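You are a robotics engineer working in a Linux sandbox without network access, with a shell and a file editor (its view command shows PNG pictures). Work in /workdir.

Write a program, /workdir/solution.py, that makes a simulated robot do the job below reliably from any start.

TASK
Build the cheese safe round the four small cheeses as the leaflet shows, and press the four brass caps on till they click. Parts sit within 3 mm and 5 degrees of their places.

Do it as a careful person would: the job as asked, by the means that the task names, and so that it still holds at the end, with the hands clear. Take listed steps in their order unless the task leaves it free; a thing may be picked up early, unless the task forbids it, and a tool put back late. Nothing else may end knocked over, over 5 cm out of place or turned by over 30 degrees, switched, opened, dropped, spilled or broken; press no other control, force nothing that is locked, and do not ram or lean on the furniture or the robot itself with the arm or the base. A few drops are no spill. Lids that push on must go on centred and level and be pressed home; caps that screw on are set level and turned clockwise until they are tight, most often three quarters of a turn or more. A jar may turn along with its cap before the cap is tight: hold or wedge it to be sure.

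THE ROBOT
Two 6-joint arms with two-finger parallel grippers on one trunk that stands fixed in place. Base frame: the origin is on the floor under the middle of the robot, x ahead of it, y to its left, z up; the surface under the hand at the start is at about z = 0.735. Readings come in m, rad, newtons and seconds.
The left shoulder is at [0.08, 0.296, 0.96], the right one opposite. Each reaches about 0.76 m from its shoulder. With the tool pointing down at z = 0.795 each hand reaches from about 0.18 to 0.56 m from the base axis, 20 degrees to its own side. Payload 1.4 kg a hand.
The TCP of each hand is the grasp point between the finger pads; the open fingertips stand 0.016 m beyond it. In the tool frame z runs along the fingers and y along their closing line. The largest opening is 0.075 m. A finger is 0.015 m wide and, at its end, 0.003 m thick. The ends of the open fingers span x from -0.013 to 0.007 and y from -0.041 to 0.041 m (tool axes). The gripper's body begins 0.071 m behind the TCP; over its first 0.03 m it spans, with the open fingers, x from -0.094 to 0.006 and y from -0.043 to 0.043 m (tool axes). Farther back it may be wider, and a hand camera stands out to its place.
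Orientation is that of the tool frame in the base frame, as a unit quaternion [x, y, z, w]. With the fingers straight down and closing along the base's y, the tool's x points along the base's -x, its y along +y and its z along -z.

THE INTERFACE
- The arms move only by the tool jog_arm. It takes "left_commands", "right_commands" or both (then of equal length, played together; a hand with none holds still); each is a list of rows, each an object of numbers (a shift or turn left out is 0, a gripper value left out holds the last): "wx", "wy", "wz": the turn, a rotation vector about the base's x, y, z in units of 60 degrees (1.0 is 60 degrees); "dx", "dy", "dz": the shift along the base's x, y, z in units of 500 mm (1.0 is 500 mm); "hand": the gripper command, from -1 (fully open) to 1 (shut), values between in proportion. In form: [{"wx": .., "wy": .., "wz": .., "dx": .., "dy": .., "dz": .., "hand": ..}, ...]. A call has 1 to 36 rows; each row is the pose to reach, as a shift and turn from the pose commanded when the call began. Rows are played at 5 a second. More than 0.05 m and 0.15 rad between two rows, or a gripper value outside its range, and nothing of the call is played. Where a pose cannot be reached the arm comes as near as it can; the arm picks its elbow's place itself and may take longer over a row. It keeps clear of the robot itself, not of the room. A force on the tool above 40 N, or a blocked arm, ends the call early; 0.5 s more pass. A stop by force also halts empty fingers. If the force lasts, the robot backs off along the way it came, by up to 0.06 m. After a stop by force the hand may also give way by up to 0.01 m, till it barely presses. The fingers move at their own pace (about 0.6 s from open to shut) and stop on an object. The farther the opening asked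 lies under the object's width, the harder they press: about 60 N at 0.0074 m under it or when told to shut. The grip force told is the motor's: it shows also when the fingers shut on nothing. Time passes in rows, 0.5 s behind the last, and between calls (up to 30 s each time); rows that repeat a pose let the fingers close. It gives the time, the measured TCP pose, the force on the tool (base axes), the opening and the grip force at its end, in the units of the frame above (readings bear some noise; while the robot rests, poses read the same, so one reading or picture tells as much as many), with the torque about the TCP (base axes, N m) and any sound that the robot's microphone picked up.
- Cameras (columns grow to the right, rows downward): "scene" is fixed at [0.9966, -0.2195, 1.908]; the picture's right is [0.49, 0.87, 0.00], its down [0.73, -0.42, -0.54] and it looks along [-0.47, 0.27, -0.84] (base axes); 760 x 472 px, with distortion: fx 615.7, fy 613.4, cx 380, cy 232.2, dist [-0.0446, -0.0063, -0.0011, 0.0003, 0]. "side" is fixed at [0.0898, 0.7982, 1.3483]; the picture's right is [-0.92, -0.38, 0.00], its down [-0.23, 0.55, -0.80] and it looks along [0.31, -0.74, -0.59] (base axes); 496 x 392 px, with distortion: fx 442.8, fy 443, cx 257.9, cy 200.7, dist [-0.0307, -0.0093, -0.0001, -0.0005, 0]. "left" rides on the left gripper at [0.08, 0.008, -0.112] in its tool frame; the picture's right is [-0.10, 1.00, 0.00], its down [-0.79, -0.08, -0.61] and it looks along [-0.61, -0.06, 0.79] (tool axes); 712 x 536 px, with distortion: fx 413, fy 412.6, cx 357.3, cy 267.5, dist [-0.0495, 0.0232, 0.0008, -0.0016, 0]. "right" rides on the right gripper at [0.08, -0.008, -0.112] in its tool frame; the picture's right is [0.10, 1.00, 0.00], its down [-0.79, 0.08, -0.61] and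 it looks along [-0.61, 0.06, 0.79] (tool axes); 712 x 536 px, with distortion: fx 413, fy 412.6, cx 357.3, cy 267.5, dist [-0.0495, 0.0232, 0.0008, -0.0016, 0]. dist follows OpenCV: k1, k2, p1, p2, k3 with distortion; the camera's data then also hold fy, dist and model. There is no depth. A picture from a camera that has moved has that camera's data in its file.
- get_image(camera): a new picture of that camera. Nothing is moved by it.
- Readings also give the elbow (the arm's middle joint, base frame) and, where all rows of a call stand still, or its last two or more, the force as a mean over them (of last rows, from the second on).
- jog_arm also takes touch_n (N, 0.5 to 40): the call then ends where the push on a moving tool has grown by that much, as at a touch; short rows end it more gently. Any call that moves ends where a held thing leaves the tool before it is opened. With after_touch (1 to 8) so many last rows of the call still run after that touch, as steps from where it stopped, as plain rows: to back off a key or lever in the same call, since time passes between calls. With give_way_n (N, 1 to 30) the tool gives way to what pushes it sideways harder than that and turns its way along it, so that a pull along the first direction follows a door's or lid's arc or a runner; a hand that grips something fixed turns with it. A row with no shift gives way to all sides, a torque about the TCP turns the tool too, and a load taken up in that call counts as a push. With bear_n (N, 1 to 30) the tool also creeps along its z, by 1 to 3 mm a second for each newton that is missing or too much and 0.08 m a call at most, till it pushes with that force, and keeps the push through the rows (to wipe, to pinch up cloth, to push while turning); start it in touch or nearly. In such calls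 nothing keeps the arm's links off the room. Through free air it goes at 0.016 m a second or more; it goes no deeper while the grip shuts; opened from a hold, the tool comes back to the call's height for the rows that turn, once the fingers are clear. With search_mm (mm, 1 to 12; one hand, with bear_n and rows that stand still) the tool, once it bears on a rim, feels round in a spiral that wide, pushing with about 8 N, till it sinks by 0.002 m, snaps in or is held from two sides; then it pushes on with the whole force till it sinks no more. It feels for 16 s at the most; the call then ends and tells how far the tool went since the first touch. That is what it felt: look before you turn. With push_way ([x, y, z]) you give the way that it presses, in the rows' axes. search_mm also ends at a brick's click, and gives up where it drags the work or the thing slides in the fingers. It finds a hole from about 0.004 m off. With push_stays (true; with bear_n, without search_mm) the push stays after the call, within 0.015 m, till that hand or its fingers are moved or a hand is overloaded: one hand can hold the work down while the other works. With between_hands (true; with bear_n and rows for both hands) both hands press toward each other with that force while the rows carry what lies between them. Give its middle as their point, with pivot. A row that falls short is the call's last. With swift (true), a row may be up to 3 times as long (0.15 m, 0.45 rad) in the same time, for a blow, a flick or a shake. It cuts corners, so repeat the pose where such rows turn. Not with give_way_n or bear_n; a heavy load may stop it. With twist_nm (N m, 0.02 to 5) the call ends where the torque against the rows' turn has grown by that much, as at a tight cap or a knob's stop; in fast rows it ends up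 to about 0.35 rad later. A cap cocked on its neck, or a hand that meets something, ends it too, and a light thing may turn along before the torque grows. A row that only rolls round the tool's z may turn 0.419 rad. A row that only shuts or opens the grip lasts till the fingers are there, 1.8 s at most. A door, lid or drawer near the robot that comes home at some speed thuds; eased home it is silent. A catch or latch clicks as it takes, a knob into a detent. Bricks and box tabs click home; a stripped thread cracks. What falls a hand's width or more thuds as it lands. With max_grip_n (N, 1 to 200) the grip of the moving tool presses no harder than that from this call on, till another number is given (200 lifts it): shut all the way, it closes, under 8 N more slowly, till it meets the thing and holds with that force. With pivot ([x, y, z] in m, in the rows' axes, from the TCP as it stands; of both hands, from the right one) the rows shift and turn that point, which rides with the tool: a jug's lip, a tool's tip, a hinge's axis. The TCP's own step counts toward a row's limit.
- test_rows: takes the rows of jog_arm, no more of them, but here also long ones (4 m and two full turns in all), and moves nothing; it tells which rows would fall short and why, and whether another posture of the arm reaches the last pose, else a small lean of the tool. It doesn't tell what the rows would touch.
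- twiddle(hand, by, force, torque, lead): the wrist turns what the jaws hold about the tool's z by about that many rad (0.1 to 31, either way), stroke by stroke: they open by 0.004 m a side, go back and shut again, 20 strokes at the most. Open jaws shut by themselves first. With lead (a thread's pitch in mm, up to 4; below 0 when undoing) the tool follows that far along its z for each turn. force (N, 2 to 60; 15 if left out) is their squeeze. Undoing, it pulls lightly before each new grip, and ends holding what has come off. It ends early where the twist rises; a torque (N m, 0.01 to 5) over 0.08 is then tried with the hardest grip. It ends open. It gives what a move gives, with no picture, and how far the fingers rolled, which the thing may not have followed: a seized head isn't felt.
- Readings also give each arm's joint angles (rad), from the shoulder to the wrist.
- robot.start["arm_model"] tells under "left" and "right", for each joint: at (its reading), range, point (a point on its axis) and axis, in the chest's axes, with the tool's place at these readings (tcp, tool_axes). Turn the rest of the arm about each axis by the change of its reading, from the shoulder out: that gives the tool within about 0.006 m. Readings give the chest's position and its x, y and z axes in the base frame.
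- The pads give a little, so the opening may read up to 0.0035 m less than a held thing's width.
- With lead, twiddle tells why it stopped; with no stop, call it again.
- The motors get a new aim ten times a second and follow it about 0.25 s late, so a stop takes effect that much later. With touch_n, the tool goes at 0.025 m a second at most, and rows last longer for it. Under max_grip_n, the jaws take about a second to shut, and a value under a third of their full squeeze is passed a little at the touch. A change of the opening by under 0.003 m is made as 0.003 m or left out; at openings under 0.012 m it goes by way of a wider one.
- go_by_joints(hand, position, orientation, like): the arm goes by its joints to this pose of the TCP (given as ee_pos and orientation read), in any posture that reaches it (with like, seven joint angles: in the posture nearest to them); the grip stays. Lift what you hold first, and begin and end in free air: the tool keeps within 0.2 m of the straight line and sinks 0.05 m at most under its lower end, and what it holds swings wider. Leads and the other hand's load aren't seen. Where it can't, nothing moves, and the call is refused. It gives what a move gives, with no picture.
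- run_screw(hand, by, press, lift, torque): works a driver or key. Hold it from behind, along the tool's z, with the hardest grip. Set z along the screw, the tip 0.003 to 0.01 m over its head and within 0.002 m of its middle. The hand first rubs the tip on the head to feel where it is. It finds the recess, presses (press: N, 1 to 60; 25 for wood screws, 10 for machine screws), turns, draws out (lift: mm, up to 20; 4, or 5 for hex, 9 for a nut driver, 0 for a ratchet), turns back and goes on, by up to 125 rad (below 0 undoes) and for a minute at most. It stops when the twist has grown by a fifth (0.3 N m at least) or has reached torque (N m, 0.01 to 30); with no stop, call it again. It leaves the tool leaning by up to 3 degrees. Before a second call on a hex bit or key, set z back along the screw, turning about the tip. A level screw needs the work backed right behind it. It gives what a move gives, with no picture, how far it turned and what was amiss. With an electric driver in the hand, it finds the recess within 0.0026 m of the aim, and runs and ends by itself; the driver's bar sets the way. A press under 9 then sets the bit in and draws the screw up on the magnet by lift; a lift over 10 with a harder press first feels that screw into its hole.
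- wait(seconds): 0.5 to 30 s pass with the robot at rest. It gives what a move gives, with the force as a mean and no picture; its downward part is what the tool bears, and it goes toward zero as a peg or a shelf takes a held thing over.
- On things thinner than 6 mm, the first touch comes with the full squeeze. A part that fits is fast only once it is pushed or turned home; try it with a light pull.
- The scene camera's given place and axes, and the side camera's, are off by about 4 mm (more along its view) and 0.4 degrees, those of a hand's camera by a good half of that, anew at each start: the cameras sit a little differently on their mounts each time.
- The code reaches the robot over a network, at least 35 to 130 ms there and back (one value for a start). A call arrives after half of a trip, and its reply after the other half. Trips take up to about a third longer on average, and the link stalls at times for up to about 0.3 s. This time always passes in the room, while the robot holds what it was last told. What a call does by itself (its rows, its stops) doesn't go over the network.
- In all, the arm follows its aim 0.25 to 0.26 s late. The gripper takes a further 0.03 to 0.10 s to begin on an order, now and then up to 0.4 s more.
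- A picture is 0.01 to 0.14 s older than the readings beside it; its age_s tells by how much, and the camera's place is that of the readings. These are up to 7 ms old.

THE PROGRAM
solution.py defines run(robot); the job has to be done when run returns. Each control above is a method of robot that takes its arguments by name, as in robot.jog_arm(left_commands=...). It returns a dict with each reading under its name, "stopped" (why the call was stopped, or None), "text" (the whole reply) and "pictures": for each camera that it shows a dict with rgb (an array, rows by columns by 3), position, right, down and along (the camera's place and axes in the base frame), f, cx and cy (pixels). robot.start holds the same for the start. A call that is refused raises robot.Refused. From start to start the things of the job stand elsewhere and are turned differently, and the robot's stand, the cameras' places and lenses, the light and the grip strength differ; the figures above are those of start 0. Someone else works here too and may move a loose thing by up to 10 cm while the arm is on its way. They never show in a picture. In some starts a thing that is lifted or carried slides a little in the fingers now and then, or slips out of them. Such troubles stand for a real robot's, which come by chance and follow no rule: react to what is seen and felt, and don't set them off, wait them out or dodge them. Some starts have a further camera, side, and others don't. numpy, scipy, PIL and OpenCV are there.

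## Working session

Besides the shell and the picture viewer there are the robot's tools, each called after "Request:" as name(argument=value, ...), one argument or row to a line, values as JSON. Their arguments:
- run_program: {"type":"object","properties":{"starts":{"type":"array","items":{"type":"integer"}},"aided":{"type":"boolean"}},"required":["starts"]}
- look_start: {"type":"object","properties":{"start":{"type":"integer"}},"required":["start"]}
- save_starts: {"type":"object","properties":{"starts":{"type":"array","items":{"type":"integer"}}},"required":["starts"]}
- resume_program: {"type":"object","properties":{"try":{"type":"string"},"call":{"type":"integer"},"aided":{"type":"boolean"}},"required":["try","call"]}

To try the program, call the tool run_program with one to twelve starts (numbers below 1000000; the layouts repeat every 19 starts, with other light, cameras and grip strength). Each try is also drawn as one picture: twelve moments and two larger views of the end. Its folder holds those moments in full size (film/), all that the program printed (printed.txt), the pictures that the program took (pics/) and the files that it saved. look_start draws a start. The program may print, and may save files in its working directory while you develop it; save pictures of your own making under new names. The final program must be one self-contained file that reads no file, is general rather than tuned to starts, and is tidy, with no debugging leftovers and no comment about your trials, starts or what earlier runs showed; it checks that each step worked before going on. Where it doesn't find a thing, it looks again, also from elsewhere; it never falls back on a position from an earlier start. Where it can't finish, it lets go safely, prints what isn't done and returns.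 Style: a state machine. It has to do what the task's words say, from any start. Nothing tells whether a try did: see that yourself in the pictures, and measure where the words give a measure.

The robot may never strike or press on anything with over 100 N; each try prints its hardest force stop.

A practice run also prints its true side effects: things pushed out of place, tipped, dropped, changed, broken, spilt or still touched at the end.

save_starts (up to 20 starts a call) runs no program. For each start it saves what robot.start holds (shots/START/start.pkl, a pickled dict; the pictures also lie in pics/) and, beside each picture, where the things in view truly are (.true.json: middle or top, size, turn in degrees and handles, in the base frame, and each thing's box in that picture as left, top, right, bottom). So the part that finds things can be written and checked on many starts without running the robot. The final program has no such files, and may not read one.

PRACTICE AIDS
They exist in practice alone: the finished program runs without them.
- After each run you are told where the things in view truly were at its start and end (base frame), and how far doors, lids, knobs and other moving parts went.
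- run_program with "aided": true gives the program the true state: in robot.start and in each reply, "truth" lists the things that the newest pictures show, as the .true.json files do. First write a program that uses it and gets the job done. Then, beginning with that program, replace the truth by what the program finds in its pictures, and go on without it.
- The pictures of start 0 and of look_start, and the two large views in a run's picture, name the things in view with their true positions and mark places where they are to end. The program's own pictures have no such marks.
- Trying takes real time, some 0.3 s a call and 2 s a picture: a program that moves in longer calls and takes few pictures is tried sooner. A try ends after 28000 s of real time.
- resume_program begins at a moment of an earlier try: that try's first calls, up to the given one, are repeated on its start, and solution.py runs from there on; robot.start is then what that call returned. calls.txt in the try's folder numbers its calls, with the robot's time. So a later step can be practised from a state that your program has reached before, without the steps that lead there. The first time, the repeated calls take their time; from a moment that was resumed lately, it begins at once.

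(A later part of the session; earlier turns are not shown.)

```bash
cd /workdir; cat src/60_arm* src/70_cell*
```

```text
# ---------------------------------------------------------------- moving an arm

class Trouble(Exception):
    """A step did not go as it should."""


DOWN = np.diag([-1.0, 1.0, -1.0])
STIFFNESS = np.array([80.0, 80, 80, 10, 10, 10])        # N m per rad
SHAKE = np.array([0.6, 1.2, -1.2, 1, 1, 1]) * DEG


def tool_pose(p, head=0.0, tilt=0.0):
    """The tool at p, its back towards the heading head, and its fingers tilted that way from straight down."""
    return pose(rz(head) @ ry(-tilt) @ DOWN, p)


class Arm(Chain):
    def __init__(self, cell, side):
        self.cell, self.side, self.held = cell, side, None
        self.claims = []            # postures that the other arm has to leave free
        self.signs = np.array([1, 1, 1, 1, 1, 1]) if side == "right" else np.array([-1, 1, 1, 1, -1, -1])
        super().__init__(cell.belief, side, self.joint_reading(cell.robot.start))
        self.read(cell.robot.start)
        self.aim, self.aim_known = self.reported(self.q), False
        self.trim = np.array([0, -0.08, -0.14, 0.11, 0, 0]) * DEG

    def joint_reading(self, reply):
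        return (np.array(reply[self.side + "_joint angles"])[[0, 1, 3, 4, 5, 6]] - [0, 0, 0, 0, np.pi / 2, 0]) * self.signs

    def read(self, reply, asked=None):
        """Takes in a reply; joint angles and tool pose are noisy each in its way, so both are used."""
        q = self.joint_reading(reply)
        F = self.unfold(self.drawn, q)
        told = pose(Rotation.from_quat(reply[self.side + "_orientation"]).as_matrix(), reply[self.side + "_ee_pos"])
        J = np.array([adjoint(inv(F[-1]) @ F[j])[:, 3 + JOINT_AXES[j]] for j in range(6)]).T
        noise = spread(0.15, 0.045) / (0.04 * DEG) ** 2
        self.advance(q + J.T @ np.linalg.solve(J @ J.T + noise, pose_step(inv(F[-1]) @ told)), asked)
        self.opening, self.squeeze = reply[self.side + "_opening"], reply[self.side + "_grasp_force"]
        self.force = np.array(reply.get(self.side + "_mean force") or reply[self.side + "_wrist_force"])

    def play(self, aims, opening=None, **options):
        """Sends reported tool poses as rows and lets the arm come to rest. Returns why it was stopped, if it was."""
        aims = aims + aims[-1:] * 2
        for first in range(0, len(aims), 36):
            part = aims[first:first + 36]
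            steps = [np.r_[(T[:3, 3] - self.aim[:3, 3]) / 0.5, rotvec(T[:3, :3] @ self.aim[:3, :3].T) / (60 * DEG)] for T in part]
            rows = [dict(zip(("dx", "dy", "dz", "wx", "wy", "wz"), map(float, s))) for s in steps]
            for row in rows if opening is not None else ():
                row["hand"] = float(np.clip(1 - 2 * opening / WIDEST, -1, 1))
            reply = self.cell.robot.jog_arm(**{self.side + "_commands": rows}, **options)
            stopped = reply["stopped"] or next((key for key in reply if "out of reach" in key), None)
            self.reply, self.aim = reply, part[-1]
            self.read(reply, None if stopped else self.joints_for_reported(np.array(part)))
            if stopped or "bear_n" in options or "give_way_n" in options:
                self.aim, self.aim_known = self.reported(self.q), False
            if stopped:
                return stopped
        return None

    def set_aim(self):
        """In free air: makes the commanded pose a known one again."""
        T = self.reported(self.q)
        self.read(self.cell.robot.go_by_joints(hand=self.side, position=T[:3, 3].tolist(),
                                               orientation=Rotation.from_matrix(T[:3, :3]).as_quat().tolist()))
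        self.aim, self.aim_known = T, True

    def grip(self, opening, force=200):
        self.play([self.aim], opening, max_grip_n=force)

    # -- room to move

    def balls(self, F, opening, held=True):
        """Hand, arm and load as balls, for link frames F."""
        parts = [placed(F[-1], hand_balls(round(opening / MM))), self.limb_balls(F)]
        if held and self.held:
            parts.append(placed(F[-1] @ self.held.local, self.held.shape.balls))
        return np.concatenate(parts, -2)

    @staticmethod
    def limb_balls(F):
        spots = [(1, 0.13, 0.05), (1, 0.2, 0.05), (2, 0, 0.058), (2, 0.06, 0.046), (2, 0.12, 0.044), (2, 0.18, 0.044),
                 (3, 0, 0.046), (3, 0.04, 0.044), (4, 0, 0.044)]
        return np.concatenate([placed(F[k], np.array([[0, 0, z, r]])) for k, z, r in spots], -2)

    def bulk(self, F):
        """A few large balls round the arm, to keep the two arms apart."""
        hand = np.array([(0, 0, -5, 30), (-25, 0, -40, 45), (-44, 30, -70, 52), (-44, -30, -70, 52), (-44, 0, -130, 42),
                         (30, 0, -118, 25), (80, 0, -114, 28)]) * MM
        parts = [placed(F[-1], hand), self.limb_balls(F)]
        if self.held:
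            parts.append(placed(F[-1] @ self.held.local, self.held.shape.balls[::9] + (0, 0, 0, 0.01)))
        return np.concatenate(parts, -2)

    def room(self, q, opening=None, held=True, ignore=(), far=0.04):
        """The least gap to everything else, for each row of joint readings."""
        F = self.frames(q)
        balls = self.balls(F, self.opening if opening is None else opening, held)
        gap = clearance(balls, self.cell.obstacles(ignore), far)
        gap = np.minimum(gap, (balls[..., 2] - balls[..., 3]).min(1) - TABLE)
        if self.other not in ignore:
            mine = self.bulk(F)
            others = self.other.bulk(self.other.frames(np.array([self.other.q, *self.other.claims]))).reshape(-1, 4)
            apart_by = np.linalg.norm(mine[:, :, None, :3] - others[:, :3], axis=-1) - mine[..., 3:] - others[:, 3]
            gap = np.minimum(gap, apart_by.min((1, 2)))
        return np.minimum(gap, self.room_to_self(F))

    def room_to_self(self, F):
        """Keeps the hand off the trunk, the shelf and its own upper arm."""
        P, radius = np.split(placed(F[-1], hand_balls(75)[-34:]), [3], -1)
        shelf = np.maximum(P[..., 0] - 0.165, P[..., 2] - 0.92)
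        shoulder = np.linalg.norm(P - self.root, axis=-1) - 0.1
        return (np.minimum(np.minimum(shelf, shoulder), P[..., 0] - 0.125) - radius[..., 0]).min(1)

    # -- paths

    def stride(self, a, b):
        """About how far the hand goes between two postures."""
        return (np.abs(a - b) * [0.5, 0.5, 0.4, 0.25, 0.2, 0.12]).sum(-1)

    def ways_out(self, q, margin):
        """From a tight spot: straight ways up or back along the fingers, each as far as needed to gain room."""
        T, gap, ways = self.frames(q)[-1], self.room(q[None])[0], [[q]]
        for direction in (UP, unit(UP - T[:3, 2]), -T[:3, 2]) if gap < margin else ():
            line, spare = self.joints_for(pose(T[:3, :3], T[:3, 3] + np.arange(1, 15)[:, None] * 0.012 * direction), 2)
            gaps = self.room(line)
            good = np.cumprod((spare > 0.02) & (gaps > gap - 0.003)) > 0
            if good.any():
                ways.append([q, *line[:np.argmax(np.minimum(gaps[good], margin + 0.004)) + 1]])
        return ways

    def path_to(self, goal, margin=0.022):
        """A path, as legs of postures, that keeps the margin or nearly as much as its ends have."""
        exits = [self.ways_out(q, margin) for q in (self.q, goal)]
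        mouths = np.array([way[-1] for ways in exits for way in ways])
        spots, gaps = self.frames(mouths)[-1][:, :3, 3], self.room(mouths)

        def free(q):
            away = np.linalg.norm(self.frames(q)[-1][:, None, :3, 3] - spots, axis=-1)
            return self.room(q) > np.minimum((gaps - 0.002 + 0.25 * np.maximum(away - 0.01, 0)).min(1), margin)

        def joined(a, b):
            line = np.linspace(a, b, int(self.stride(a, b) / 0.015) + 3)[1:-1]
            return free(line[len(line) // 8::max(1, len(line) // 4)]).all() and free(line).all()

        def legs(out, corners, back):
            return [leg for leg in (out[1:], *([q] for q in corners), [back[-1]], back[-2::-1]) if leg]

        for out, back in itertools.product(*exits):
            if joined(out[-1], back[-1]):
                return legs(out, [], back)
        trees = [[(way, [way[-1]]) for way in ways] for ways in exits]
        for width in (0.15, 0.25, 0.35, 0.5, 0.5, 0.7):
            share = self.cell.rng.uniform(-0.1, 1.1, (150, 1))
            via = self.q + share * (goal - self.q) + self.cell.rng.normal(size=(150, 6)) * width * [0.6, 1, 1, 1, 0.6, 0.6]
            via = np.clip(via, LOWEST + (0.1, 0.1, 0.42, 0.1, 0.25, 0.1), HIGHEST - (0.1, 0.1, 0.1, 0.1, 0.25, 0.1))
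            via = via[free(via)]
            for q in via[np.argsort(self.stride(via, self.q) + self.stride(via, goal))][:20]:
                links = []
                for tree, ways in zip(trees, exits):
                    near = tree[:len(ways)] + sorted(tree[len(ways):], key=lambda node: self.stride(node[1][-1], q))[:2]
                    links.append(next((node for node in near if joined(node[1][-1], q)), None))
                    if links[-1]:
                        tree.append((links[-1][0], links[-1][1] + [q]))
                if all(links):
                    (out, ahead), (back, behind) = links
                    return legs(out, ahead[1:] + [q] + behind[:0:-1], back)
        raise Trouble("no free path")

    def rest(self):
        """Gets out of the other arm's way and out of the cameras' sight."""
        s = 1 if self.side == "left" else -1
        goal = self.joints_for(tool_pose((0.29, 0.46 * s, 1.06), 0.6 * s, 0.2))[0]
        if self.stride(self.q, goal) > 0.03:
            self.travel(goal, False)

    def travel(self, goal, first=True):
        """Goes round everything to a posture; if it comes first, the other arm makes way."""
        if not self.aim_known and self.room(self.q[None])[0] > 0.012:
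            self.set_aim()
        way = np.linspace(self.q, goal, 12)
        if first and (self.room(way) < np.minimum(self.room(way, ignore=[self.other]), 0.035)).any() and not self.other.held:
            self.other.rest()
        start, aims = self.joints_for_reported(self.aim), []
        for leg in self.path_to(goal):
            for corner in leg:
                T = self.reported(np.linspace(start, corner, 12))
                steps = np.array([apart(A, B) for A, B in zip(T, T[1:])]).max(0) * 11
                rows = int(1.35 * max(steps[0] / 0.044, steps[1] / 0.135, np.abs(corner - start).max() / 0.17)) + 1 + (len(leg) == 1)
                t = np.linspace(0, 1, rows + 1)[1:, None]
                aims += list(self.reported(start + (corner - start) * (0.3 * t + 0.7 * t * t * (3 - 2 * t))))
                start = corner
            aims += aims[-1:]
        stopped = self.play(aims)
        if stopped:
            raise Trouble("stopped on the way: " + stopped)

    # -- fine moves

    def steer(self, *corners, step=0.015, **options):
        """Commands one posture after the other, in rows of at most this step."""
        start, aims = self.joints_for_reported(self.aim), []
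        for corner in corners:
            way, turn = apart(self.reported(start), self.reported(corner))
            rows = int(max(way / step, turn / (6 * step))) + 1
            aims += list(self.reported(np.linspace(start, corner, rows + 1)[1:]))
            start = corner
        return self.play(aims, **options)

    def line(self, T, step=0.015):
        """Takes the tool straight to a true pose."""
        start = self.frames(self.joints_for_reported(self.aim))[-1]
        way, turn = apart(start, T)
        rows = int(max(way / step, turn / (5 * step))) + 1
        q, spare = self.joints_for(np.array([between(start, T, (k + 1) / rows) for k in range(rows)]))
        stopped = self.steer(*q, step=0.022) if spare.min() > -0.08 else "out of reach"
        if stopped:
            raise Trouble("stopped on the way: " + stopped)

    def levers(self, q, point):
        """How a point that rides with the tool (given in the room) moves with each joint."""
        F = self.frames(q)
        return np.array([np.cross(F[j][:3, JOINT_AXES[j]], point - F[j][:3, 3]) for j in range(6)]).T

    def pushing(self, q, point, force):
        """The command under which the soft joints, held at q, push with this force at a point."""
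        return q + self.levers(q, point).T @ force / STIFFNESS

    def go(self, T):
        q, spare = self.joints_for(T)
        if spare < 0:
            raise Trouble("out of reach")
        self.travel(q)

    def settle(self, T, point, within, tries=4, shake=1.0):
        """Brings the tool to T, judged sideways at a point in its axes. A fading shake frees the joints of friction."""
        goal = self.joints_for(T)[0]
        for _ in range(tries):
            self.steer(*[goal + self.trim + a * shake * SHAKE for a in (0.6, -0.5, 0.4, -0.3, 0.2, 0)], step=0.03)
            self.trim = np.clip(self.trim + 0.3 * (goal - self.q), -0.4 * DEG, 0.4 * DEG)
            miss = apply(self.T, point) - apply(T, point)
            if np.linalg.norm(miss[:2]) < within:
                break
        return miss

    def nodded(self, q, point, drop):
        """The posture in which the shoulder alone has taken a point of the tool's axes lower by drop.
        The other joints stay stuck in their friction, so this move keeps to its line."""
        lever = self.levers(q, apply(self.frames(q)[-1], point))[2, 1]
        return q + np.eye(6)[1] * -drop / lever


# ---------------------------------------------------------------- the table as the robot knows it

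KIT = {"base": 1, "roof": 1, "holder": 1, "panel": 4, "stand": 1, "post": 4, "leaflet": 1, "rack": 1, "cheese": 4, "board": 1, "cap": 4}
TURNS = {SHAPES["rack"]: (range(0, 180, 30), 8), SHAPES["cap"]: (range(0, 360, 45), 16), SHAPES["cheese"]: ((0,), 0.1),
         SHAPES["leaflet"]: ((-4, 0, 4), 3)}
LANDMARKS = {"base": 3.0, "roof": 2.0, "panel": 1.0, "rack": 0.8, "post": 0.5}      # how surely each is fitted


class Thing(Frame):
    def __init__(self, belief, kind):
        super().__init__(belief, np.eye(4), spread(1, 1))
        self.kind, self.shape, self.known, self.home = kind, SHAPES[kind], False, False

    def play(self, size):
        """The covariance of a slip by about this many mm: in the fingers if it is held, else where it stands."""
        if isinstance(self.parent, Arm):
            A, cov = adjoint(inv(self.local)), spread(np.array([1, 0.2, 1]) * size, np.array([0.4, 1.5, 0.4]) * size)
        else:
            A = adjoint(inv(self.T) @ pose(None, apply(self.T, self.shape.middle)))
            cov = spread(np.array([1, 1, 0.3]) * size, np.array([0.3, 0.3, 1.5]) * size)
        return A @ cov @ A.T


class Cell:
    """The robot, its cameras and the things before it."""

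    def __init__(self, robot):
        self.robot, self.belief, self.rng = robot, Belief(), np.random.default_rng(0)
        self.arms = {side: Arm(self, side) for side in SIDES}
        self.left, self.right = self.arms.values()
        self.left.other, self.right.other = self.right, self.left
        self.cameras, self.lenses = {}, {}
        self.things = [Thing(self.belief, kind) for kind, count in KIT.items() for _ in range(count)]
        for name, data in robot.start["pictures"].items():
            self.lenses[name] = Picture(name, data)
            if name in SIDES:
                self.cameras[name] = Frame(self.belief, MOUNTS[name], spread(np.array([1.3, 1.3, 3]), 0.22), self.arms[name])
            else:
                self.cameras[name] = Frame(self.belief, self.lenses[name].given, spread(np.array([4, 4, 8]), 0.4))

    def known(self, *kinds):
        return [t for t in self.things if t.known and (not kinds or t.kind in kinds)]

    def obstacles(self, ignore=()):
        return [(t.T, t.shape) for t in self.known() if t not in ignore and not isinstance(t.parent, Arm)]

    def snap(self, camera):
        return Picture(camera, self.robot.get_image(camera=camera)["pictures"][camera])

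    def blockers(self, but=None, postures=None):
        """All that may hide a thing from a camera: (pose, shape) pairs."""
        found = [(t.T, t.shape) for t in self.known() if t is not but]
        for arm in self.arms.values():
            F = arm.frames((postures or {}).get(arm, arm.q))
            found += [(F[-1], hand_shape(round(arm.opening / MM)))] + [(F[k], shape) for k, shape in LIMBS]
        return found

    def sight(self, picture, camera_pose, shape, blockers):
        """A function that tells which edges of a shape the picture shows, at a pose in the camera's axes."""
        others = [(inv(T) @ camera_pose, other) for T, other in blockers]

        def visible(T):
            E = shape.seen_from(inv(T)[:3, 3])
            P = apply(T, E[:, AT])
            shown = picture.shows(P)
            return E[shown][~hidden(others, P[shown])]
        return visible

    def see_fingers(self, picture):
        """Learns from the fingers' outline how a hand's camera sits on it."""
        arm, camera = self.arms[picture.camera], self.cameras[picture.camera]
        edges = hand_shape(round(arm.opening / MM, 1)).edges
        fit = Fit(picture, lambda T: edges, inv(camera.local), self.belief.doubt(camera, arm), self.rng)
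        if fit.share > 0.6:
            self.belief.learn(camera, arm, fit.information * 0.5, fit.evidence * 0.5)
        return fit

    def match(self, picture, thing, more=0):
        camera = self.cameras[picture.camera]
        visible = self.sight(picture, camera.T, thing.shape, self.blockers(thing))
        return Fit(picture, visible, self.belief.relative(camera, thing)[0], self.belief.doubt(camera, thing) + more,
                   self.rng, thing.shape.rough)

    def in_view(self, picture, thing):
        """The share of a thing's edges that the picture should show."""
        camera = self.cameras[picture.camera]
        T = self.belief.relative(camera, thing)[0]
        if not picture.shows(apply(T, thing.shape.balls[::7, :3])).any():
            return 0.0
        shown = self.sight(picture, camera.T, thing.shape, self.blockers(thing))(T)
        return len(shown) / max(1, len(thing.shape.seen_from(inv(T)[:3, 3]))) * (len(shown) >= 14)

    def look(self, camera, *wanted):
        """Takes a picture and learns from a few landmarks and the wanted things in it.
        Tells for each thing in sight whether it was found."""
        picture, eye = self.snap(camera), self.cameras[camera]
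        shares = {t: self.in_view(picture, t) for t in self.known(*LANDMARKS) + [t for t in wanted if t.known]}
        worth = {t: share * LANDMARKS.get(t.kind, 0.2) / max(0.2, np.linalg.norm(t.T[:3, 3] - eye.T[:3, 3]))
                 for t, share in shares.items() if share > (0.15 if t in wanted else 0.25)}
        order = sorted(worth, key=worth.get, reverse=True)
        seen = {t: self.see(picture, t) for k, t in enumerate(order) if k < 4 or t in wanted}
        for thing in [t for t in seen if not seen[t] and t in wanted]:
            seen[thing] = any(self.see(picture, thing, thing.play(size)) for size in (0, 2, 6))
        return seen

    def see(self, picture, thing, more=0):
        """Fits one thing, which may have moved by the covariance more, and learns from it."""
        fit = self.match(picture, thing, more)
        if fit.share < (0.65 if np.any(more) else 0.55) or fit.surprise > 30:
            return False
        thing.loosen(more)
        self.belief.learn(self.cameras[picture.camera], thing, fit.information, fit.evidence)
        return True

    def unexplained(self, picture):
        """The pixels that no known thing accounts for."""
        back, mask = inv(self.cameras[picture.camera].T), np.zeros(picture.rgb.shape[:2], np.uint8)
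        for T, shape in self.blockers():
            for solid in shape.solids if shape is not SHAPES["board"] else ():
                P = apply(back @ T, solid.corners)
                if P[:, 2].min() > 0.02 and np.abs(picture.project(P)).max() < 1e4:
                    cv2.fillConvexPoly(mask, cv2.convexHull(picture.project(P).astype(np.int32)), 1)
        return cv2.dilate(mask, np.ones((3, 3))) == 0

    def best_pose(self, picture, clue, seed, blockers, sideways=None):
        """Fits a shape near a seed, in all the turns that colours don't tell apart. Gives the fit and its merit."""
        eye, shape = self.cameras[picture.camera].T, clue.shape
        turns, yaw = TURNS.get(shape, ((0,), 5))
        visible, middle, best = self.sight(picture, eye, shape, blockers), apply(seed, shape.middle), (0.0, None)
        for turn in turns if shape is not SHAPES["cap"] or lean(seed) > 1 else (0,):
            T = pose(rz(turn * DEG), middle) @ moved(seed, -middle)
            fit = Fit(picture, visible, inv(eye) @ T, clue.doubt(T, sideways or 0.8 * clue.step / MM, yaw), self.rng, shape.rough)
            if fit.count > 0.4 * len(shape.seen_from(inv(fit.T)[:3, 3])):
                best = max(best, (fit.share - 0.1 * fit.misfit, eye @ fit.T), key=lambda pair: pair[0])
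        return best

    def seek(self, picture, kind, area=TABLE_TOP):
        """Looks all over a picture for the missing things of a kind, and takes in those that it finds."""
        missing = [t for t in self.things if t.kind == kind and not t.known]
        if not missing or kind not in CLUES:
            return
        eye, unexplained, blockers, found = self.cameras[picture.camera].T, self.unexplained(picture), self.blockers(), []
        for clue in CLUES[kind]:
            for score, seed in clue.seeds(picture, eye, unexplained, area)[:len(missing) + 3]:
                merit, T = self.best_pose(picture, clue, seed, blockers)
                note("  seed", kind, seed[:2, 3], round(score, 2), round(merit, 2), None if T is None else T[:3, 3])
                if merit > 0.55:
                    found.append((merit + 0.5 * score, T, clue))
        for _, T, clue in sorted(found, key=lambda entry: -entry[0]):
            core = apply(T, clue.shape.middle + 0.7 * (clue.shape.balls[:, :3] - clue.shape.middle))
            others = [(t.T, t.shape) for t in self.known() if "board" not in (kind, t.kind) and not isinstance(t.parent, Arm)]
            if missing and clearance(np.c_[core, 0 * core[:, 0]][None], others)[0] > 0:
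                self.take_in(picture, missing.pop(0), clue, T)

    def take_in(self, picture, thing, clue, T):
        """Enters a thing that has been found, with the parts that stand in it."""
        eye = self.cameras[picture.camera]
        thing.reset(T, clue.doubt(T, 15, 12))
        thing.shape, thing.clue, thing.sure = clue.shape, clue, False
        fit = Fit(picture, self.sight(picture, eye.T, clue.shape, self.blockers()), inv(eye.T) @ T, clue.doubt(T, 2, 2), self.rng,
                  clue.shape.rough)
        if fit.count:
            self.belief.learn(eye, thing, fit.information, fit.evidence)
        thing.shape, thing.known = SHAPES[thing.kind], True
        kind, poses = ROWS.get(thing.kind, (None, ()))
        for part, local in zip((t for t in self.things if t.kind == kind), poses):
            part.reset(local, spread(np.array([0.7, 0.7, 0.4]), 0.6), thing)
            part.known = True

    def vantages(self, arm, spot, ranges=(0.2, 0.25, 0.32, 0.42)):
        """Free postures from which a hand's camera sees a spot just past the fingertips; the nearer ones first."""
        way, slope, far, roll = (a.ravel() for a in np.meshgrid(np.arange(0, 360, 20) * DEG, np.arange(15, 80, 15) * DEG,
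                                                                ranges, np.arange(-80, 81, 40) * DEG))
        R = rz(way) @ ry(slope) @ np.array([[0, 0, 1.0], [1, 0, 0], [0, 1, 0]]) @ rz(roll)
        eyes = spot - R[:, :, 2] * far[:, None]
        q, spare = arm.joints_for(pose(R @ rx(-15 * DEG), eyes) @ inv(self.cameras[arm.side].local), 1)
        order = [k for k in np.argsort(far + self.rng.uniform(0, 0.15, len(far))) if spare[k] > 0.12][:260]
        return q[order][arm.room(q[order], WIDEST) > 0.03] if order else q[:0]

    def information(self, arm, q, thing, origin):
        """What a hand's camera would tell of a thing from a posture, in the axes of a pose."""
        eye, lens = arm.frames(q)[-1] @ self.cameras[arm.side].local, self.lenses[arm.side]
        T = inv(eye) @ thing.T
        edges = self.sight(lens, eye, thing.shape, self.blockers(thing, {arm: q}))(T)
        if len(edges) < 14:
            return np.zeros((6, 6))
        slope = Outline(lens, edges, T).slope @ adjoint(inv(thing.T) @ origin)
        return slope.T @ slope / (0.5 + len(edges) / 100)

    def watch(self, arm, thing, beside, spot):
        """Brings an empty hand to where its camera best tells how a thing lies to the things beside it, at a spot."""
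        origin = pose(None, spot)
        A = adjoint(inv(origin) @ thing.T)
        prior = np.linalg.inv(A @ self.belief.doubt(beside[0] if beside else None, thing) @ A.T + spread(1.5, 1.5))
        scale = np.array([1, 1, 0.3, 0.03, 0.03, 0.06]) ** 2

        def doubt_after(q):
            own = self.information(arm, q, thing, origin)
            rest = sum(self.information(arm, q, t, origin) for t in beside) + np.linalg.inv(spread(3, 0.7))
            after = np.linalg.inv(prior + own @ np.linalg.solve(own + rest, rest))
            return np.sqrt(np.diag(after) @ scale) + 0.1 * MM * arm.stride(arm.q, q)

        stay = [arm.q] if arm.room(arm.q[None])[0] > 0.025 else []
        for q in sorted(stay + list(self.vantages(arm, spot)[:36]), key=doubt_after)[:3]:
            try:
                if arm.stride(arm.q, q) > 0:
                    arm.travel(q, False)
                return True
            except Trouble:
                continue
        return False
```

```bash
cd /workdir; cat src/75_plan* src/80_build*; cat dev/rig.py dev/fake.py dev/truth.py dev/t.py dev/det.py dev/ed.py dev/lg.sh dev/show.py
```

```text
# ---------------------------------------------------------------- choosing a hand and a grip

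class Handling:
    """How one kind of part is taken and put; lengths come in mm."""

    def __init__(self, width, force, spare, lift, entry, turns, spots, tilts, reach=0, shorts=(0,)):
        self.width, self.force = width * MM, force
        self.wide, self.ajar = (width + 2 * spare) * MM, (width + 9) * MM       # the opening before and after the hold
        self.lift = lift * MM                                                   # straight up from where it stood
        self.entry = entry * MM                                                 # above its seat it first meets the safe
        self.shorts = np.array(shorts) * MM                                     # above its seat it may be let go
        self.turns = pose(rz(np.arange(turns) * 2 * np.pi / turns))             # turns that leave it looking the same
        choices = list(itertools.product(spots, tilts))
        self.grips = np.array([tool_pose(np.array([x, 0, z]) * MM, 0, tilt * DEG) @ shift(0, 0, -reach * MM)
                               for (x, z, _), tilt in choices])
        self.costs = np.array([cost + (tilt / 45) ** 2 for (_, _, cost), tilt in choices])


HANDLING = {
    "rack": Handling(14, 60, 10, 35, RECESS, 24, [(0, 38, 0)], range(-20, 51, 10)),
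    "cheese": Handling(40, 2, 8, 35, 3, 24, [(0, 21, 0)], range(-30, 41, 10)),
    "post": Handling(22, 60, 9, 40, SHOULDER, 4, [(0, 105, 0), (0, 90, 0), (0, 72, 0.1), (0, 55, 0.4)], range(-20, 71, 10)),
    "panel": Handling(12, 60, 10, 35, POST_TOP - SHOULDER, 2, [(x, 107, abs(x) / 30) for x in range(-40, 41, 20)],
                      range(-30, 81, 10), shorts=(0, 8, 16, 24, 32)),
    "roof": Handling(26, 60, 10, 35, 23, 24, [(0, 41, 0)], range(-20, 41, 10)),
    "cap": Handling(18, 60, 8, 35, 13, 24, [(0, 10, 0)], [*range(-90, -54, 5), -20, 0, 20, 40, *range(55, 91, 5)], reach=11,
                    shorts=(0, 5)),
}
HOVER = 0.028


def awkwardness(arm, T, opening, ignore=(), need=1.5 * MM):
    """For tool poses: nought if easy, more near the joints' limits and near things, infinite if impossible."""
    q, spare = arm.joints_for(T, 2)
    cost, ok = np.full(len(T), np.inf), spare > 0.05
    if ok.any():
        gap = arm.room(q[ok], opening, False, (arm.other, *ignore), 0.025)
        tight = (np.clip(0.01 - gap, 0, 1) / 0.007) ** 2 + (0.025 - gap) * 15
        cost[ok] = np.where(gap > need, tight, np.inf) + (np.clip(0.35 - spare[ok], 0, 1) / 0.2) ** 2 + 0.1 * q[ok, 4] ** 2
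    return cost


def along(arm, T, heights, opening, ignore=(), cost=0.0):
    """The worst awkwardness at these heights above tool poses."""
    cost = np.zeros(len(T)) + cost
    for height in heights:
        ok = np.isfinite(cost)
        if ok.any():
            cost[ok] = np.maximum(cost[ok], awkwardness(arm, moved(T[ok], UP * height), opening, ignore))
    return cost


def best_put(arm, thing, grips, seats):
    """For each grip: the cost of the easiest seat, which one that is, and how far above it the hand lets go."""
    how, T = HANDLING[thing.kind], (seats[:, None] @ grips).reshape(-1, 4, 4)
    above = along(arm, T, (how.entry + HOVER, max(how.entry, how.shorts[-1])), how.ajar, [thing])
    cost = np.array([along(arm, T, [short], how.ajar, [thing], above) + short / 0.016 for short in how.shorts])
    cost = cost.reshape(-1, len(grips))
    best = cost.argmin(0)
    return cost.min(0), best % len(seats), how.shorts[best // len(seats)]


def ways_to_take(arm, thing):
    """The grips with which a hand can take a thing, and their costs; the easiest first."""
    how = HANDLING[thing.kind]
    grips, cost = (how.turns[:, None] @ how.grips).reshape(-1, 4, 4), np.tile(how.costs, len(how.turns))
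    cost = cost + along(arm, thing.T @ grips, (0, how.lift + 0.015), how.wide, [thing])
    easy = np.argsort(cost)[:min(100, np.isfinite(cost).sum())]
    return grips[easy], cost[easy]


class Move:
    """The easiest way to take one of some things to a place."""

    def __init__(self, cell, things, place):
        self.cost, self.place = np.inf, place
        for thing, arm in itertools.product(things, cell.arms.values()):
            grips, take = ways_to_take(arm, thing)
            if len(grips):
                put, turns, shorts = best_put(arm, thing, grips, place.seats())
                k = np.argmin(take + put)
                if take[k] + put[k] < self.cost:
                    self.cost, self.thing, self.arm, self.grip = take[k] + put[k], thing, arm, grips[k]
                    self.turn, self.short = turns[k], shorts[k]


# ---------------------------------------------------------------- the places in the safe

class Place:
    """Where one part belongs: a pose on a thing that is there before it."""

    def __init__(self, kind, carrier, at, turn=0.0, guides=()):
        self.kind, self.carrier, self.guides, self.thing = kind, carrier, guides, None
        self.local = pose(rz(turn), np.array(at) * MM)
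        self.turns = pose(rz(np.arange(4) * np.pi / 2)) if kind in ("rack", "roof") else HANDLING[kind].turns

    def beside(self):
        """The things that tell where it is."""
        return [place.thing for place in (*self.guides, self.carrier)]

    def seats(self):
        T = self.carrier.thing.T
        if self.guides:
            tops = [inv(T) @ place.thing.T @ (0, 0, POST_TOP * MM, 1) - place.local @ (0, 0, POST_TOP * MM, 1) for place in self.guides]
            T = T @ shift(*np.mean(tops, 0)[:2], 0)
        return T @ self.local @ self.turns


def places(base):
    """All places, step by step as the leaflet has them."""
    ground = Place("rack", None, (0, 0, 0))
    ground.thing = base
    rack = Place("rack", ground, (0, 0, BASE_TOP - RECESS))
    cheeses = [Place("cheese", rack, (*RING * c, DECK)) for c in CORNERS]
    posts = [Place("post", ground, (*SOCKET * c, BASE_TOP - SHOULDER)) for c in CORNERS]
    panels = [Place("panel", ground, (*SOCKET * (CORNERS[k - 1] + CORNERS[k]) / 2, BASE_TOP), (k + 1) * np.pi / 2,
                    (posts[k - 1], posts[k])) for k in range(4)]
    eaves = BASE_TOP - SHOULDER + POST_TOP
    roof = Place("roof", ground, (0, 0, eaves), guides=posts)
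    caps = [Place("cap", ground, (*SOCKET * c, eaves + 10), guides=[post]) for c, post in zip(CORNERS, posts)]
    return [[rack], cheeses, posts, panels, [roof], caps]


# ---------------------------------------------------------------- the job

class Builder:
    """The state machine: each state is a method that does one step, checks it and returns the next state."""

    def __init__(self, cell):
        self.cell, self.steps, self.move = cell, None, None

    def choose(self):
        """Of the open places of the leaflet's next step, the hardest comes first, with the part that suits it best."""
        step = next((step for step in self.steps if not all(place.thing for place in step)), None)
        if step is None:
            return self.finish
        loose = [t for t in self.cell.known(step[0].kind) if not t.home]
        moves = [Move(self.cell, loose, place) for place in step if not place.thing]
        note("costs", np.array([m.cost for m in moves]))
        self.move = move = max((m for m in moves if np.isfinite(m.cost)), key=lambda m: m.cost)
        self.arm, self.thing, self.how = move.arm, move.thing, HANDLING[move.thing.kind]
        note("move", self.thing.kind, self.arm.side, self.thing.T[:3, 3], move.place.seats()[0][:3, 3], round(lean(move.grip @ pose(DOWN)) / DEG), move.grip[:3, 3] / MM, move.short)
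        return self.reach

    def reach(self):
        arm, thing = self.arm, self.thing
        arm.go(moved(thing.T @ self.move.grip, UP * (self.how.lift + 0.015)))
        arm.grip(self.how.wide)
        if not self.cell.look(arm.side, thing).get(thing):
            raise Trouble("not there")
        return self.grasp

    def grasp(self):
        arm, thing, how, grip = self.arm, self.thing, self.how, self.move.grip
        arm.line(moved(thing.T @ grip, UP * 0.006))
        self.cell.look(arm.side, thing)
        point = np.zeros(3)
        miss = arm.settle(thing.T @ grip, point, 1.5 * MM, 3, 0.7)
        note("grasp miss", miss / MM)
        arm.grip(0, how.force)
        note("opening", arm.opening / MM, arm.squeeze)
        if abs(arm.opening - how.width) > 0.005:
            raise Trouble("missed")
        thing.hand_to(arm)
        arm.held = thing
        thing.shape = SHAPES.get("shaded " + thing.kind, thing.shape)
        thing.local[1, 3] -= apply(thing.local, grip[:3, 3])[1]
        thing.loosen(thing.play(1.2) + spread(0.3, 0.8))
        arm.line(moved(arm.T, UP * how.lift), 0.008)
        self.cell.look(arm.side, thing)
        note("in hand", pose_step(thing.local @ grip) * U)
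        return self.carry

    def seat(self):
        return self.move.place.seats()[self.move.turn]

    def tool_at(self, height):
        """Where the tool is when its load is this high above the seat."""
        return moved(self.seat(), UP * height) @ inv(self.thing.local)

    def offset(self):
        return pose_step(inv(self.seat()) @ self.thing.T)

    def sight_load(self, *cameras):
        for camera in cameras:
            self.cell.look(camera, self.thing, *self.move.place.beside())
            note("   offset", self.offset() * U, np.sqrt(np.diag(self.cell.belief.doubt(self.move.place.beside()[0], self.thing))) * U)

    def carry(self):
        arm, thing, how = self.arm, self.thing, self.how
        arm.go(self.tool_at(how.entry + HOVER))
        thing.loosen(thing.play(0.5))
        self.sight_load(arm.side)
        arm.line(self.tool_at(how.entry + 0.012))
        arm.claims = [arm.joints_for(self.tool_at(h))[0] for h in (how.entry / 2, 0)]
        self.watched = self.cell.watch(arm.other, thing, self.move.place.beside(), self.seat()[:3, 3] + UP * (how.entry + 0.01))
        self.eyes = [arm.other.side] * self.watched + [arm.side]
        self.sight_load(*self.eyes)
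        return self.tuck if thing.kind in ("rack", "post") else self.lower

    def push(self, T, point, force):
        return self.arm.pushing(self.arm.joints_for(T)[0], apply(T, point), force)

    def tuck(self):
        """A square foot into a square hole: tilted, one corner dips in, slides into the hole's corner, and the rest follows."""
        arm, thing, how, seat = self.arm, self.thing, self.how, self.seat()
        half, tilt, dip = {"post": (6, 10 * DEG, -0.001), "rack": (55.5, 7 * DEG, -0.007)}[thing.kind]

        def at(corner, height, back, tilt):
            low, way = np.r_[corner * half * MM, 0], unit(np.r_[corner, 0])
            T = pose(rot(np.cross(UP, way) * tilt), low - way * back + UP * (how.entry + height))
            return seat @ T @ pose(None, -low) @ inv(thing.local)

        costs = awkwardness(arm, np.array([at(c, 0, 0, tilt) for c in CORNERS]), how.width, [thing], -1)
        corner = CORNERS[np.argmin(costs + self.cell.rng.uniform(0, 0.3, 4))]
        tip, way = apply(thing.local, np.r_[corner * half * MM, 0]), seat[:3, :3] @ unit(np.r_[corner, 0])
        arm.line(at(corner, 0.006, 0.0045, tilt))
        arm.settle(at(corner, 0.006, 0.0045, tilt), tip, 1.2 * MM, 3, 0.7)
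        arm.steer(self.push(at(corner, dip, 0.0045, tilt), tip, -3 * UP), step=0.004)
        note("touch", self.offset() * U, arm.force)
        slid = self.push(at(corner, dip, 0, tilt), tip, 3 * way - 3.5 * UP)
        arm.steer(slid, *[slid + a * SHAKE for a in (0.5, -0.5, 0.5, -0.5, 0)], step=0.006)
        note("slide", self.offset() * U, arm.force)
        arm.steer(self.push(at(corner, min(dip, -0.003), 0, 0), tip, 1.5 * way - 5 * UP), step=0.006)
        note("right", self.offset() * U, arm.force)
        return self.press_home

    def lower(self):
        """Lines the load up just above where it enters, and lets it sink."""
        arm, thing, how = self.arm, self.thing, self.how
        foot = thing.local[:3, 3]
        for _ in range(4):
            start = arm.nodded(arm.joints_for(self.tool_at(how.entry))[0], foot, -0.006)
            arm.settle(arm.frames(start)[-1], foot, 0.6 * MM, 4, 0.7)
            self.sight_load(*self.eyes)
            foot = thing.local[:3, 3]
            height = self.offset()[2] - how.entry
            miss = pose_step(inv(self.tool_at(how.entry) @ thing.local) @ arm.frames(arm.nodded(arm.q, foot, height))[-1] @ thing.local)
            note("miss", miss * U)
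            if np.linalg.norm(miss[:2]) < {"cheese": 1.8, "roof": 1.5, "cap": 1.3}.get(thing.kind, 0.9) * MM:
                break
        arm.steer(arm.nodded(arm.joints_for_reported(arm.aim), foot, height + 0.007), step=0.003)
        note("nod", self.offset() * U, arm.force)
        return self.press_home

    def press_home(self):
        arm, thing, how, short = self.arm, self.thing, self.how, self.move.short
        foot, force = thing.local[:3, 3], {"cheese": 1.5}.get(thing.kind, 7)
        height = max(short, min(how.entry - 0.012, self.offset()[2] - 0.008))
        aim = self.push(self.tool_at(height), foot, -force * UP * (height == short))
        arm.steer(aim, *[aim + a * SHAKE for a in (0.6, -0.6, 0.6, -0.6, 0)], step=0.005)
        note("press", self.offset() * U, arm.force)
        if height > short:
            if self.offset()[2] > how.entry - 0.006:
                raise Trouble("stuck")
            arm.line(self.tool_at(short), 0.008)
            arm.steer(self.push(self.tool_at(short), foot, -4 * UP * (short == 0)), step=0.005)
            note("down", self.offset() * U, arm.force)
        return self.release

    def release(self):
        arm, thing, how, place = self.arm, self.thing, self.how, self.move.place
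        arm.steer(arm.joints_for(self.tool_at(self.move.short))[0], step=0.008)
        arm.grip(how.ajar, how.force)
        arm.held, arm.claims = None, []
        thing.reset(inv(place.carrier.thing.T) @ self.seat(), spread(np.array([1.5, 1.5, 1.5]), 1.5), place.carrier.thing)
        arm.line(moved(arm.T, UP * 0.04))
        self.sight_load(*self.eyes)
        place.thing, thing.home = thing, True
        return self.choose

    def finish(self):
        for arm in self.cell.arms.values():
            arm.rest()
# development rig: loads the sources, adds logging, state files and truth helpers
exec(open('/workdir/dev/load.py').read()); exec(open('/workdir/dev/truth.py').read())
U=np.array([1e3]*3+[1/DEG]*3)
np.set_printoptions(precision=2,suppress=True,linewidth=220)
_log=open('log.txt','w') if '/runs/' in os.getcwd() or not os.getcwd().endswith('workdir') else sys.stdout
CALLS=[0]
def log(*a): print('[%d]'%CALLS[0],*a,file=_log,flush=True)
class Counted:
    def __init__(s,r,n=0): s.r=r; s.start=r.start; s.Refused=r.Refused; CALLS[0]=n; s.last=r.start
    def __getattr__(s,k):
        f=getattr(s.r,k)
        def g(**kw):
            out=f(**kw); CALLS[0]+=1; s.last=out; return out
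        return g
def add_thing(cell,k,T,cov):
    th=Thing(cell.belief,k); th.reset(T,cov); th.known=True; cell.things.append(th); return th
def seed_from_truth(cell):
    for t in cell.robot.start['truth']:
        k,T=true_pose(t)
        if k:
            tilt=0.05 if k in('base','roof','rack') else 1.0 if t['tilt']==0 else 12
            A=adjoint(shift(0,0,.013*(k=='cheese')))
            add_thing(cell,k,T,A@spread(np.array([.5,.5,.3]),np.array([tilt,tilt,.01 if k in('cheese','cap') else .5]))@A.T)
def fixtures0(cell):
    add_thing(cell,'leaflet',pose(rz(2.7*DEG),(.626,.208,TABLE)),spread(3,.3))
    add_thing(cell,'stand',pose(rz(106*DEG),(.5415,.359,TABLE)),spread(3,.3))
    add_thing(cell,'holder',pose(None,(.358,.387,TABLE)),spread(3,.3))
def state_of(cell):
    nodes=cell.belief.nodes; S=[]
    for n in nodes:
        d={k:(('node',nodes.index(v)) if any(v is m for m in nodes) else v) for k,v in n.__dict__.items() if k not in('belief','cell','shape','reply')}
        S.append((type(n).__name__,d))
    return dict(cov=cell.belief.cov,nodes=S,cameras={k:nodes.index(v) for k,v in cell.cameras.items()},things=[nodes.index(t) for t in cell.things],call=CALLS[0])
def cell_from(st,robot=None):
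    cell=Cell.__new__(Cell); cell.robot=robot; cell.belief=B=Belief(); cell.rng=np.random.default_rng(0); B.cov=st['cov'].copy()
    B.nodes=[globals()[c].__new__(globals()[c]) for c,d in st['nodes']]
    for n,(c,d) in zip(B.nodes,st['nodes']):
        n.belief=B
        for k,v in d.items(): setattr(n,k,B.nodes[v[1]] if isinstance(v,tuple) and len(v)==2 and isinstance(v[0],str) and v[0]=='node' else v.copy() if isinstance(v,np.ndarray) else v)
        if c=='Arm': n.cell=cell
        if c=='Thing': n.shape=SHAPES.get(('shaded ' if n.parent else '')+n.kind,SHAPES[n.kind])
    cell.arms={n.side:n for n in B.nodes if isinstance(n,Arm)}; cell.left,cell.right=cell.arms['left'],cell.arms['right']
    cell.cameras={k:B.nodes[i] for k,i in st['cameras'].items()}; cell.things=[B.nodes[i] for i in st['things']]
    return cell
def save(cell,name,**extra): pickle.dump(dict(state_of(cell),extra=extra),open(name,'wb'))
def name_of(cell,t): return '%s%d'%(t.kind,[u for u in cell.things if u.kind==t.kind].index(t))
_snap,_match,_look=Cell.snap,Cell.match,Cell.look
FITS=[]
def snap(cell,cam):
    data=cell.robot.get_image(camera=cam)['pictures'][cam]; cell.pic=Picture(cam,data)
    if _log is not sys.stdout: save(cell,'s%04d.pkl'%CALLS[0],cam=cam,data={k:(cv2.imencode('.png',v)[1] if k=='rgb' else v) for k,v in data.items()})
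    return cell.pic
def match(cell,pic,t,more=0):
    f=_match(cell,pic,t,more); FITS.append((t,f,pose_step(inv(cell.belief.relative(cell.cameras[pic.camera],t)[0])@f.T)*U)); return f
def look(cell,cam,*wanted):
    FITS.clear(); t0=time.process_time(); seen=_look(cell,cam,*wanted); pic=cell.pic
    log('look',cam,'%.1fs'%(time.process_time()-t0),' | '.join('%s%s n%d s%.2f x%.0f d%.1f,%.1f,%.1f r%.1f'%('' if seen.get(t) else '!',name_of(cell,t),f.count,f.share,f.surprise,*d[:3],np.linalg.norm(d[3:])) for t,f,d in FITS))
    im=cv2.resize(pic.rgb.astype(np.uint8),None,fx=1.5,fy=1.5,interpolation=cv2.INTER_CUBIC)
    for t,f in {t:f for t,f,d in FITS}.items(): drawfit(pic,f,im,1.5)
    cell.overlay=im
    if _log is not sys.stdout: cv2.imwrite('l%04d.jpg'%CALLS[0],im[:,:,::-1])
    return seen
Cell.snap,Cell.match,Cell.look=snap,match,look
def replay(path):
    st=pickle.load(open(path,'rb')); cell=cell_from(st); d=dict(st['extra']['data']); d['rgb']=cv2.imdecode(d['rgb'],1)
    class R:
        def get_image(s,camera): return {'pictures':{camera:d}}
    cell.robot=R(); return cell,st['extra']['cam']
def vantages(cell,arm,spot,ranges=(.2,.24,.3,.38),els=(20,30,40,50,60,75)):
    az,el,d,roll=(a.ravel() for a in np.meshgrid(np.arange(0,360,15)*DEG,np.array(els)*DEG,ranges,np.arange(-90,91,30)*DEG))
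    R=rz(az)@ry(el)@np.array([[0,0,1.],[-1,0,0],[0,-1,0]])@rz(roll+np.pi)
    eye=spot-R[:,:,2]*d[:,None]
    T=pose(R@rx(-14*DEG),eye)@inv(cell.cameras[arm.side].local)
    q,spare=arm.joints_for(T); ok=spare>.08
    ok[ok]=arm.room(q[ok])>.025
    ok[ok]=[not hidden([(inv(B)@pose(None,e),s) for B,s in cell.obstacles()],(spot-e)[None])[0] for e in eye[ok]]
    return q[ok],az[ok],el[ok],d[ok],roll[ok]
def resume(robot,path):
    st=pickle.load(open(glob.glob('/workdir/runs/'+path)[0],'rb')); return cell_from(st,Counted(robot,st['call'])),st['extra']
note=log
def lenses(cell):
    st=pickle.load(open('/workdir/shots/0/start.pkl','rb')); cell.lenses={k:Picture(k,v) for k,v in st['pictures'].items()}
def save_builder(b,state):
    cell=b.cell; ix=lambda t: None if t is None else cell.things.index(t); P=sum(b.steps,[]) if b.steps else []
    d={k:v for k,v in b.__dict__.items() if k not in('cell','steps','move','arm','thing','how')}
    m=None if not b.move else {k:(v.side if k=='arm' else ix(v) if k=='thing' else P.index(v) if k=='place' else v) for k,v in b.move.__dict__.items()}
    save(cell,'b%04d.pkl'%CALLS[0],state=state.__name__,placed=[ix(p.thing) for p in P],move=m,rest=d)
def load_builder(robot,path):
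    cell,ex=resume(robot,path); lenses(cell); b=Builder(cell); b.__dict__.update(ex['rest']); b.steps=places(cell.known('base')[0]); P=sum(b.steps,[])
    for p,i in zip(P,ex['placed']): p.thing=None if i is None else cell.things[i]
    if ex['move']:
        b.move=m=Move.__new__(Move); m.__dict__.update(ex['move']); m.arm=b.arm=cell.arms[m.arm]; m.thing=b.thing=cell.things[m.thing]; m.place=P[m.place]; b.how=HANDLING[b.thing.kind]
    return b,getattr(b,ex['state'])
def drive(b,state,stop=lambda b,s:False):
    while state:
        save_builder(b,state); log('==',state.__name__)
        if stop(b,state): return
        state=state()
# kinematic stand-in robot: perfect arms, no pictures
class Fake:
    class Refused(Exception): pass
    def __init__(s,n):
        s.start=pickle.load(open(f'/workdir/shots/{n}/start.pkl','rb')); s.start['truth']=things_of(n)
        s.C={k:Chain(Belief(),k,np.zeros(6)) for k in SIDES}
        s.T={k:pose(Rotation.from_quat(s.start[k+'_orientation']).as_matrix(),s.start[k+'_ee_pos']) for k in SIDES}; s.op={k:.075 for k in SIDES}; s.width=lambda k:0; s.rows=0
    def reply(s):
        r=dict(stopped=None,text='',pictures={})
        for k in SIDES:
            q=s.C[k].joints_for_reported(s.T[k]); T=s.C[k].reported(q); q=q*(np.ones(6) if k=='right' else np.array([-1,1,1,1,-1,-1]))+[0,0,0,0,np.pi/2,0]
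            r.update({k+'_joint angles':list(np.insert(q,2,0)),k+'_ee_pos':T[:3,3],k+'_orientation':Rotation.from_matrix(T[:3,:3]).as_quat(),k+'_opening':s.op[k],k+'_grasp_force':0,k+'_wrist_force':[0,0,0]})
        return r
    def get_image(s,camera): return dict(pictures={camera:s.start['pictures'][camera]})
    def go_by_joints(s,hand,position,orientation): s.T[hand]=pose(Rotation.from_quat(orientation).as_matrix(),position); return s.reply()
    def jog_arm(s,**kw):
        for k in SIDES:
            rows=kw.get(k+'_commands')
            if not rows: continue
            assert len(rows)<=36; T0=last=s.T[k]; s.rows+=len(rows)
            for r in rows:
                T=pose(rot(np.array([r['wx'],r['wy'],r['wz']])*60*DEG)@T0[:3,:3],T0[:3,3]+np.array([r['dx'],r['dy'],r['dz']])*.5); a,b=apart(last,T); last=T
                if a>.05 or b>.15: raise s.Refused('step %.3f %.3f'%(a,b))
                if 'hand' in r: s.op[k]=(1-r['hand'])/2*.075 if r['hand']<.99 else s.width(k)
            s.T[k]=last
        return s.reply()
def fixtures(cell):
    P=np.array([t.T[:3,3] for t in cell.known('post')]); d=P[P[:,1].argmax()]-P[P[:,1].argmin()]
    add_thing(cell,'stand',pose(rz(heading(d)),(*P.mean(0)[:2],TABLE)),spread(3,.3))
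    P=np.array([t.T[:3,3] for t in cell.known('panel')]); d=P[P[:,0].argmax()]-P[P[:,0].argmin()]
    add_thing(cell,'holder',pose(rz(heading(d)),(*P.mean(0)[:2],TABLE)),spread(3,.3))
def blind():
    Cell.look=lambda cell,cam,*w:{t:True for t in w}
def things_of(s):
    out=[]
    for f in sorted(glob.glob(f'/workdir/shots/{s}/pics/*.true.json')):
        for t in json.load(open(f))['things']:
            if not any(t['name']==u['name'] and t['centre']==u['centre'] for u in out): out.append(t)
    return out
def true_pose(t):
    k=[k for k in ('base','roof','panel','rack','post','cheese','cap') if k in t['name']]
    if not k: return None,None
    k=k[0]; h=t['size'][2]/2
    R=rz(np.radians(t['yaw']))@ry(np.radians(t['tilt']) if (t['tilt']>60 or k=='cap') else 0)
    return k,pose(R,t['centre'])@shift(0,0,-h)
def layout(s):
    D={k:[] for k in SHAPES}
    for t in things_of(s):
        k,T=true_pose(t)
        if k: D[k].append(T)
    return D
exec(open('/workdir/dev/rig.py').read()); exec(open('/workdir/dev/fake.py').read()); blind(); save=lambda *a,**k:0
n=int(sys.argv[1]); F=Fake(n); cell=Cell(Counted(F)); seed_from_truth(cell); fixtures(cell)
b=Builder(cell); b.steps=places(cell.known('base')[0]); F.width=lambda k:b.how.width
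t0=time.time()
drive(b,b.choose,lambda b,s:s==b.choose and any(p.thing for p in b.steps[5])); print(time.time()-t0,F.rows)
exec(open('/workdir/dev/rig.py').read()); exec(open('/workdir/dev/fake.py').read())
verbose='v' in sys.argv; note=log if verbose else lambda *a:0
cams=[a for a in sys.argv if a in('scene','side','left','right')] or ['scene']
def outline(pic,cell,s=1):
    im=cv2.resize(pic.rgb.astype(np.uint8),None,fx=s,fy=s); eye=cell.cameras[pic.camera].T
    for t in cell.known():
        T=inv(eye)@t.T; E=cell.sight(pic,eye,t.shape,cell.blockers(t))(T); dots(im,pic.project(apply(T,E[:,AT])),(255,0,255) if t.kind!='cap' else (0,0,255),s,.8)
    return im
ims=[]
for n in [int(a) for a in sys.argv[1:] if a.isdigit()] or range(38):
    cell=Cell(Counted(Fake(n))); t0=time.time(); D=layout(n)
    for cam in cams:
        pic=cell.lenses[cam]
        for t in cell.known('base','roof'): cell.see(pic,t)
        for k in KIT: cell.seek(pic,k)
    out=[]
    for k,c in KIT.items():
        K=cell.known(k)
        if len(K)<c: out.append('MISS %s x%d'%(k,c-len(K)))
        for T in D.get(k,[]):
            if not K: continue
            m=SHAPES[k].middle; t=min(K,key=lambda t:np.linalg.norm(apply(t.T,m)-apply(T,m))); e=np.linalg.norm(apply(t.T,m)-apply(T,m))*1000
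            a=np.degrees(np.arccos(np.clip(t.T[:3,2]@T[:3,2],-1,1))) if k=='cap' else 0 if k=='cheese' else abs(wrap(heading(t.T[:3,0])-heading(T[:3,0]),np.pi if k in('rack','panel') else np.pi/2))/DEG
            if e>18 or a>(25 if k=='cap' else 3): out.append('%s e%.0f a%.0f'%(k,e,a))
    print(n,'%.0fs'%(time.time()-t0),[(t.T[:2,3].round(2).tolist(),round(heading(t.T[:3,0])/DEG)) for t in cell.known('leaflet')],out,flush=True)
    im=outline(pic,cell); cv2.putText(im,str(n),(5,20),0,.7,(255,255,0),2); ims.append(cv2.resize(im,(760,472)))
ims=ims[:6]
if len(ims)%2: ims.append(ims[0]*0)
cv2.imwrite('v/a.png',np.vstack([np.hstack(ims[i:i+2]) for i in range(0,len(ims),2)])[:,:,::-1])
def sub(p,*pairs):
    p='/workdir/src/'+p if '/' not in p else p
    s=open(p).read()
    for a,b in pairs:
        assert s.count(a)==1,(p,a,s.count(a)); s=s.replace(a,b)
    open(p,'w').write(s)
def block(p,a,b,new):
    p='/workdir/src/'+p if '/' not in p else p
    s=open(p).read(); i=s.index(a); j=len(s) if b is None else s.index(b,i+1); open(p,'w').write(s[:i]+new+s[j:])
#!/bin/bash
# lg.sh [run] : short log of a run
d=$(ls -d /workdir/runs/${1}* | tail -1); echo $d
python3 - "$d" "${2:-0}" "${3:-99999}" <<'PY'
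import sys,re
for l in open(sys.argv[1]+'/log.txt'):
    m=re.match(r'\[(\d+)\]',l)
    if m and not int(sys.argv[2])<=int(m[1])<=int(sys.argv[3]): continue
    if ' look ' in l: l=re.sub(r' n\d+ s0?([\d.]+) x(\d+) d\S+ r\S+',lambda m:' '+m[1]+('x'+m[2] if int(m[2])>9 else ''),l).replace(' | ',' ')
    print(re.sub(r'  +',' ',l.rstrip())[:170])
PY
tail -4 $d/printed.txt
import sys,glob,cv2,numpy as np
# show.py RUN n n n ... : sheet of look overlays
d=sorted(glob.glob('/workdir/runs/%s*'%sys.argv[1]))[-1]; ims=[]
for n in sys.argv[2:]:
    im=cv2.imread('%s/l%04d.jpg'%(d,int(n))); im=cv2.resize(im,(800,602),interpolation=cv2.INTER_AREA); cv2.putText(im,n,(5,20),0,.7,(0,255,255),2); ims.append(im)
c=1 if len(ims)==1 else 2 if len(ims)<5 else 3
while len(ims)%c: ims.append(ims[0]*0)
S=np.vstack([np.hstack(ims[i:i+c]) for i in range(0,len(ims),c)]); s=min(1,1500/S.shape[1])
cv2.imwrite('/workdir/v/a.png',cv2.resize(S,None,fx=s,fy=s,interpolation=cv2.INTER_AREA))
```

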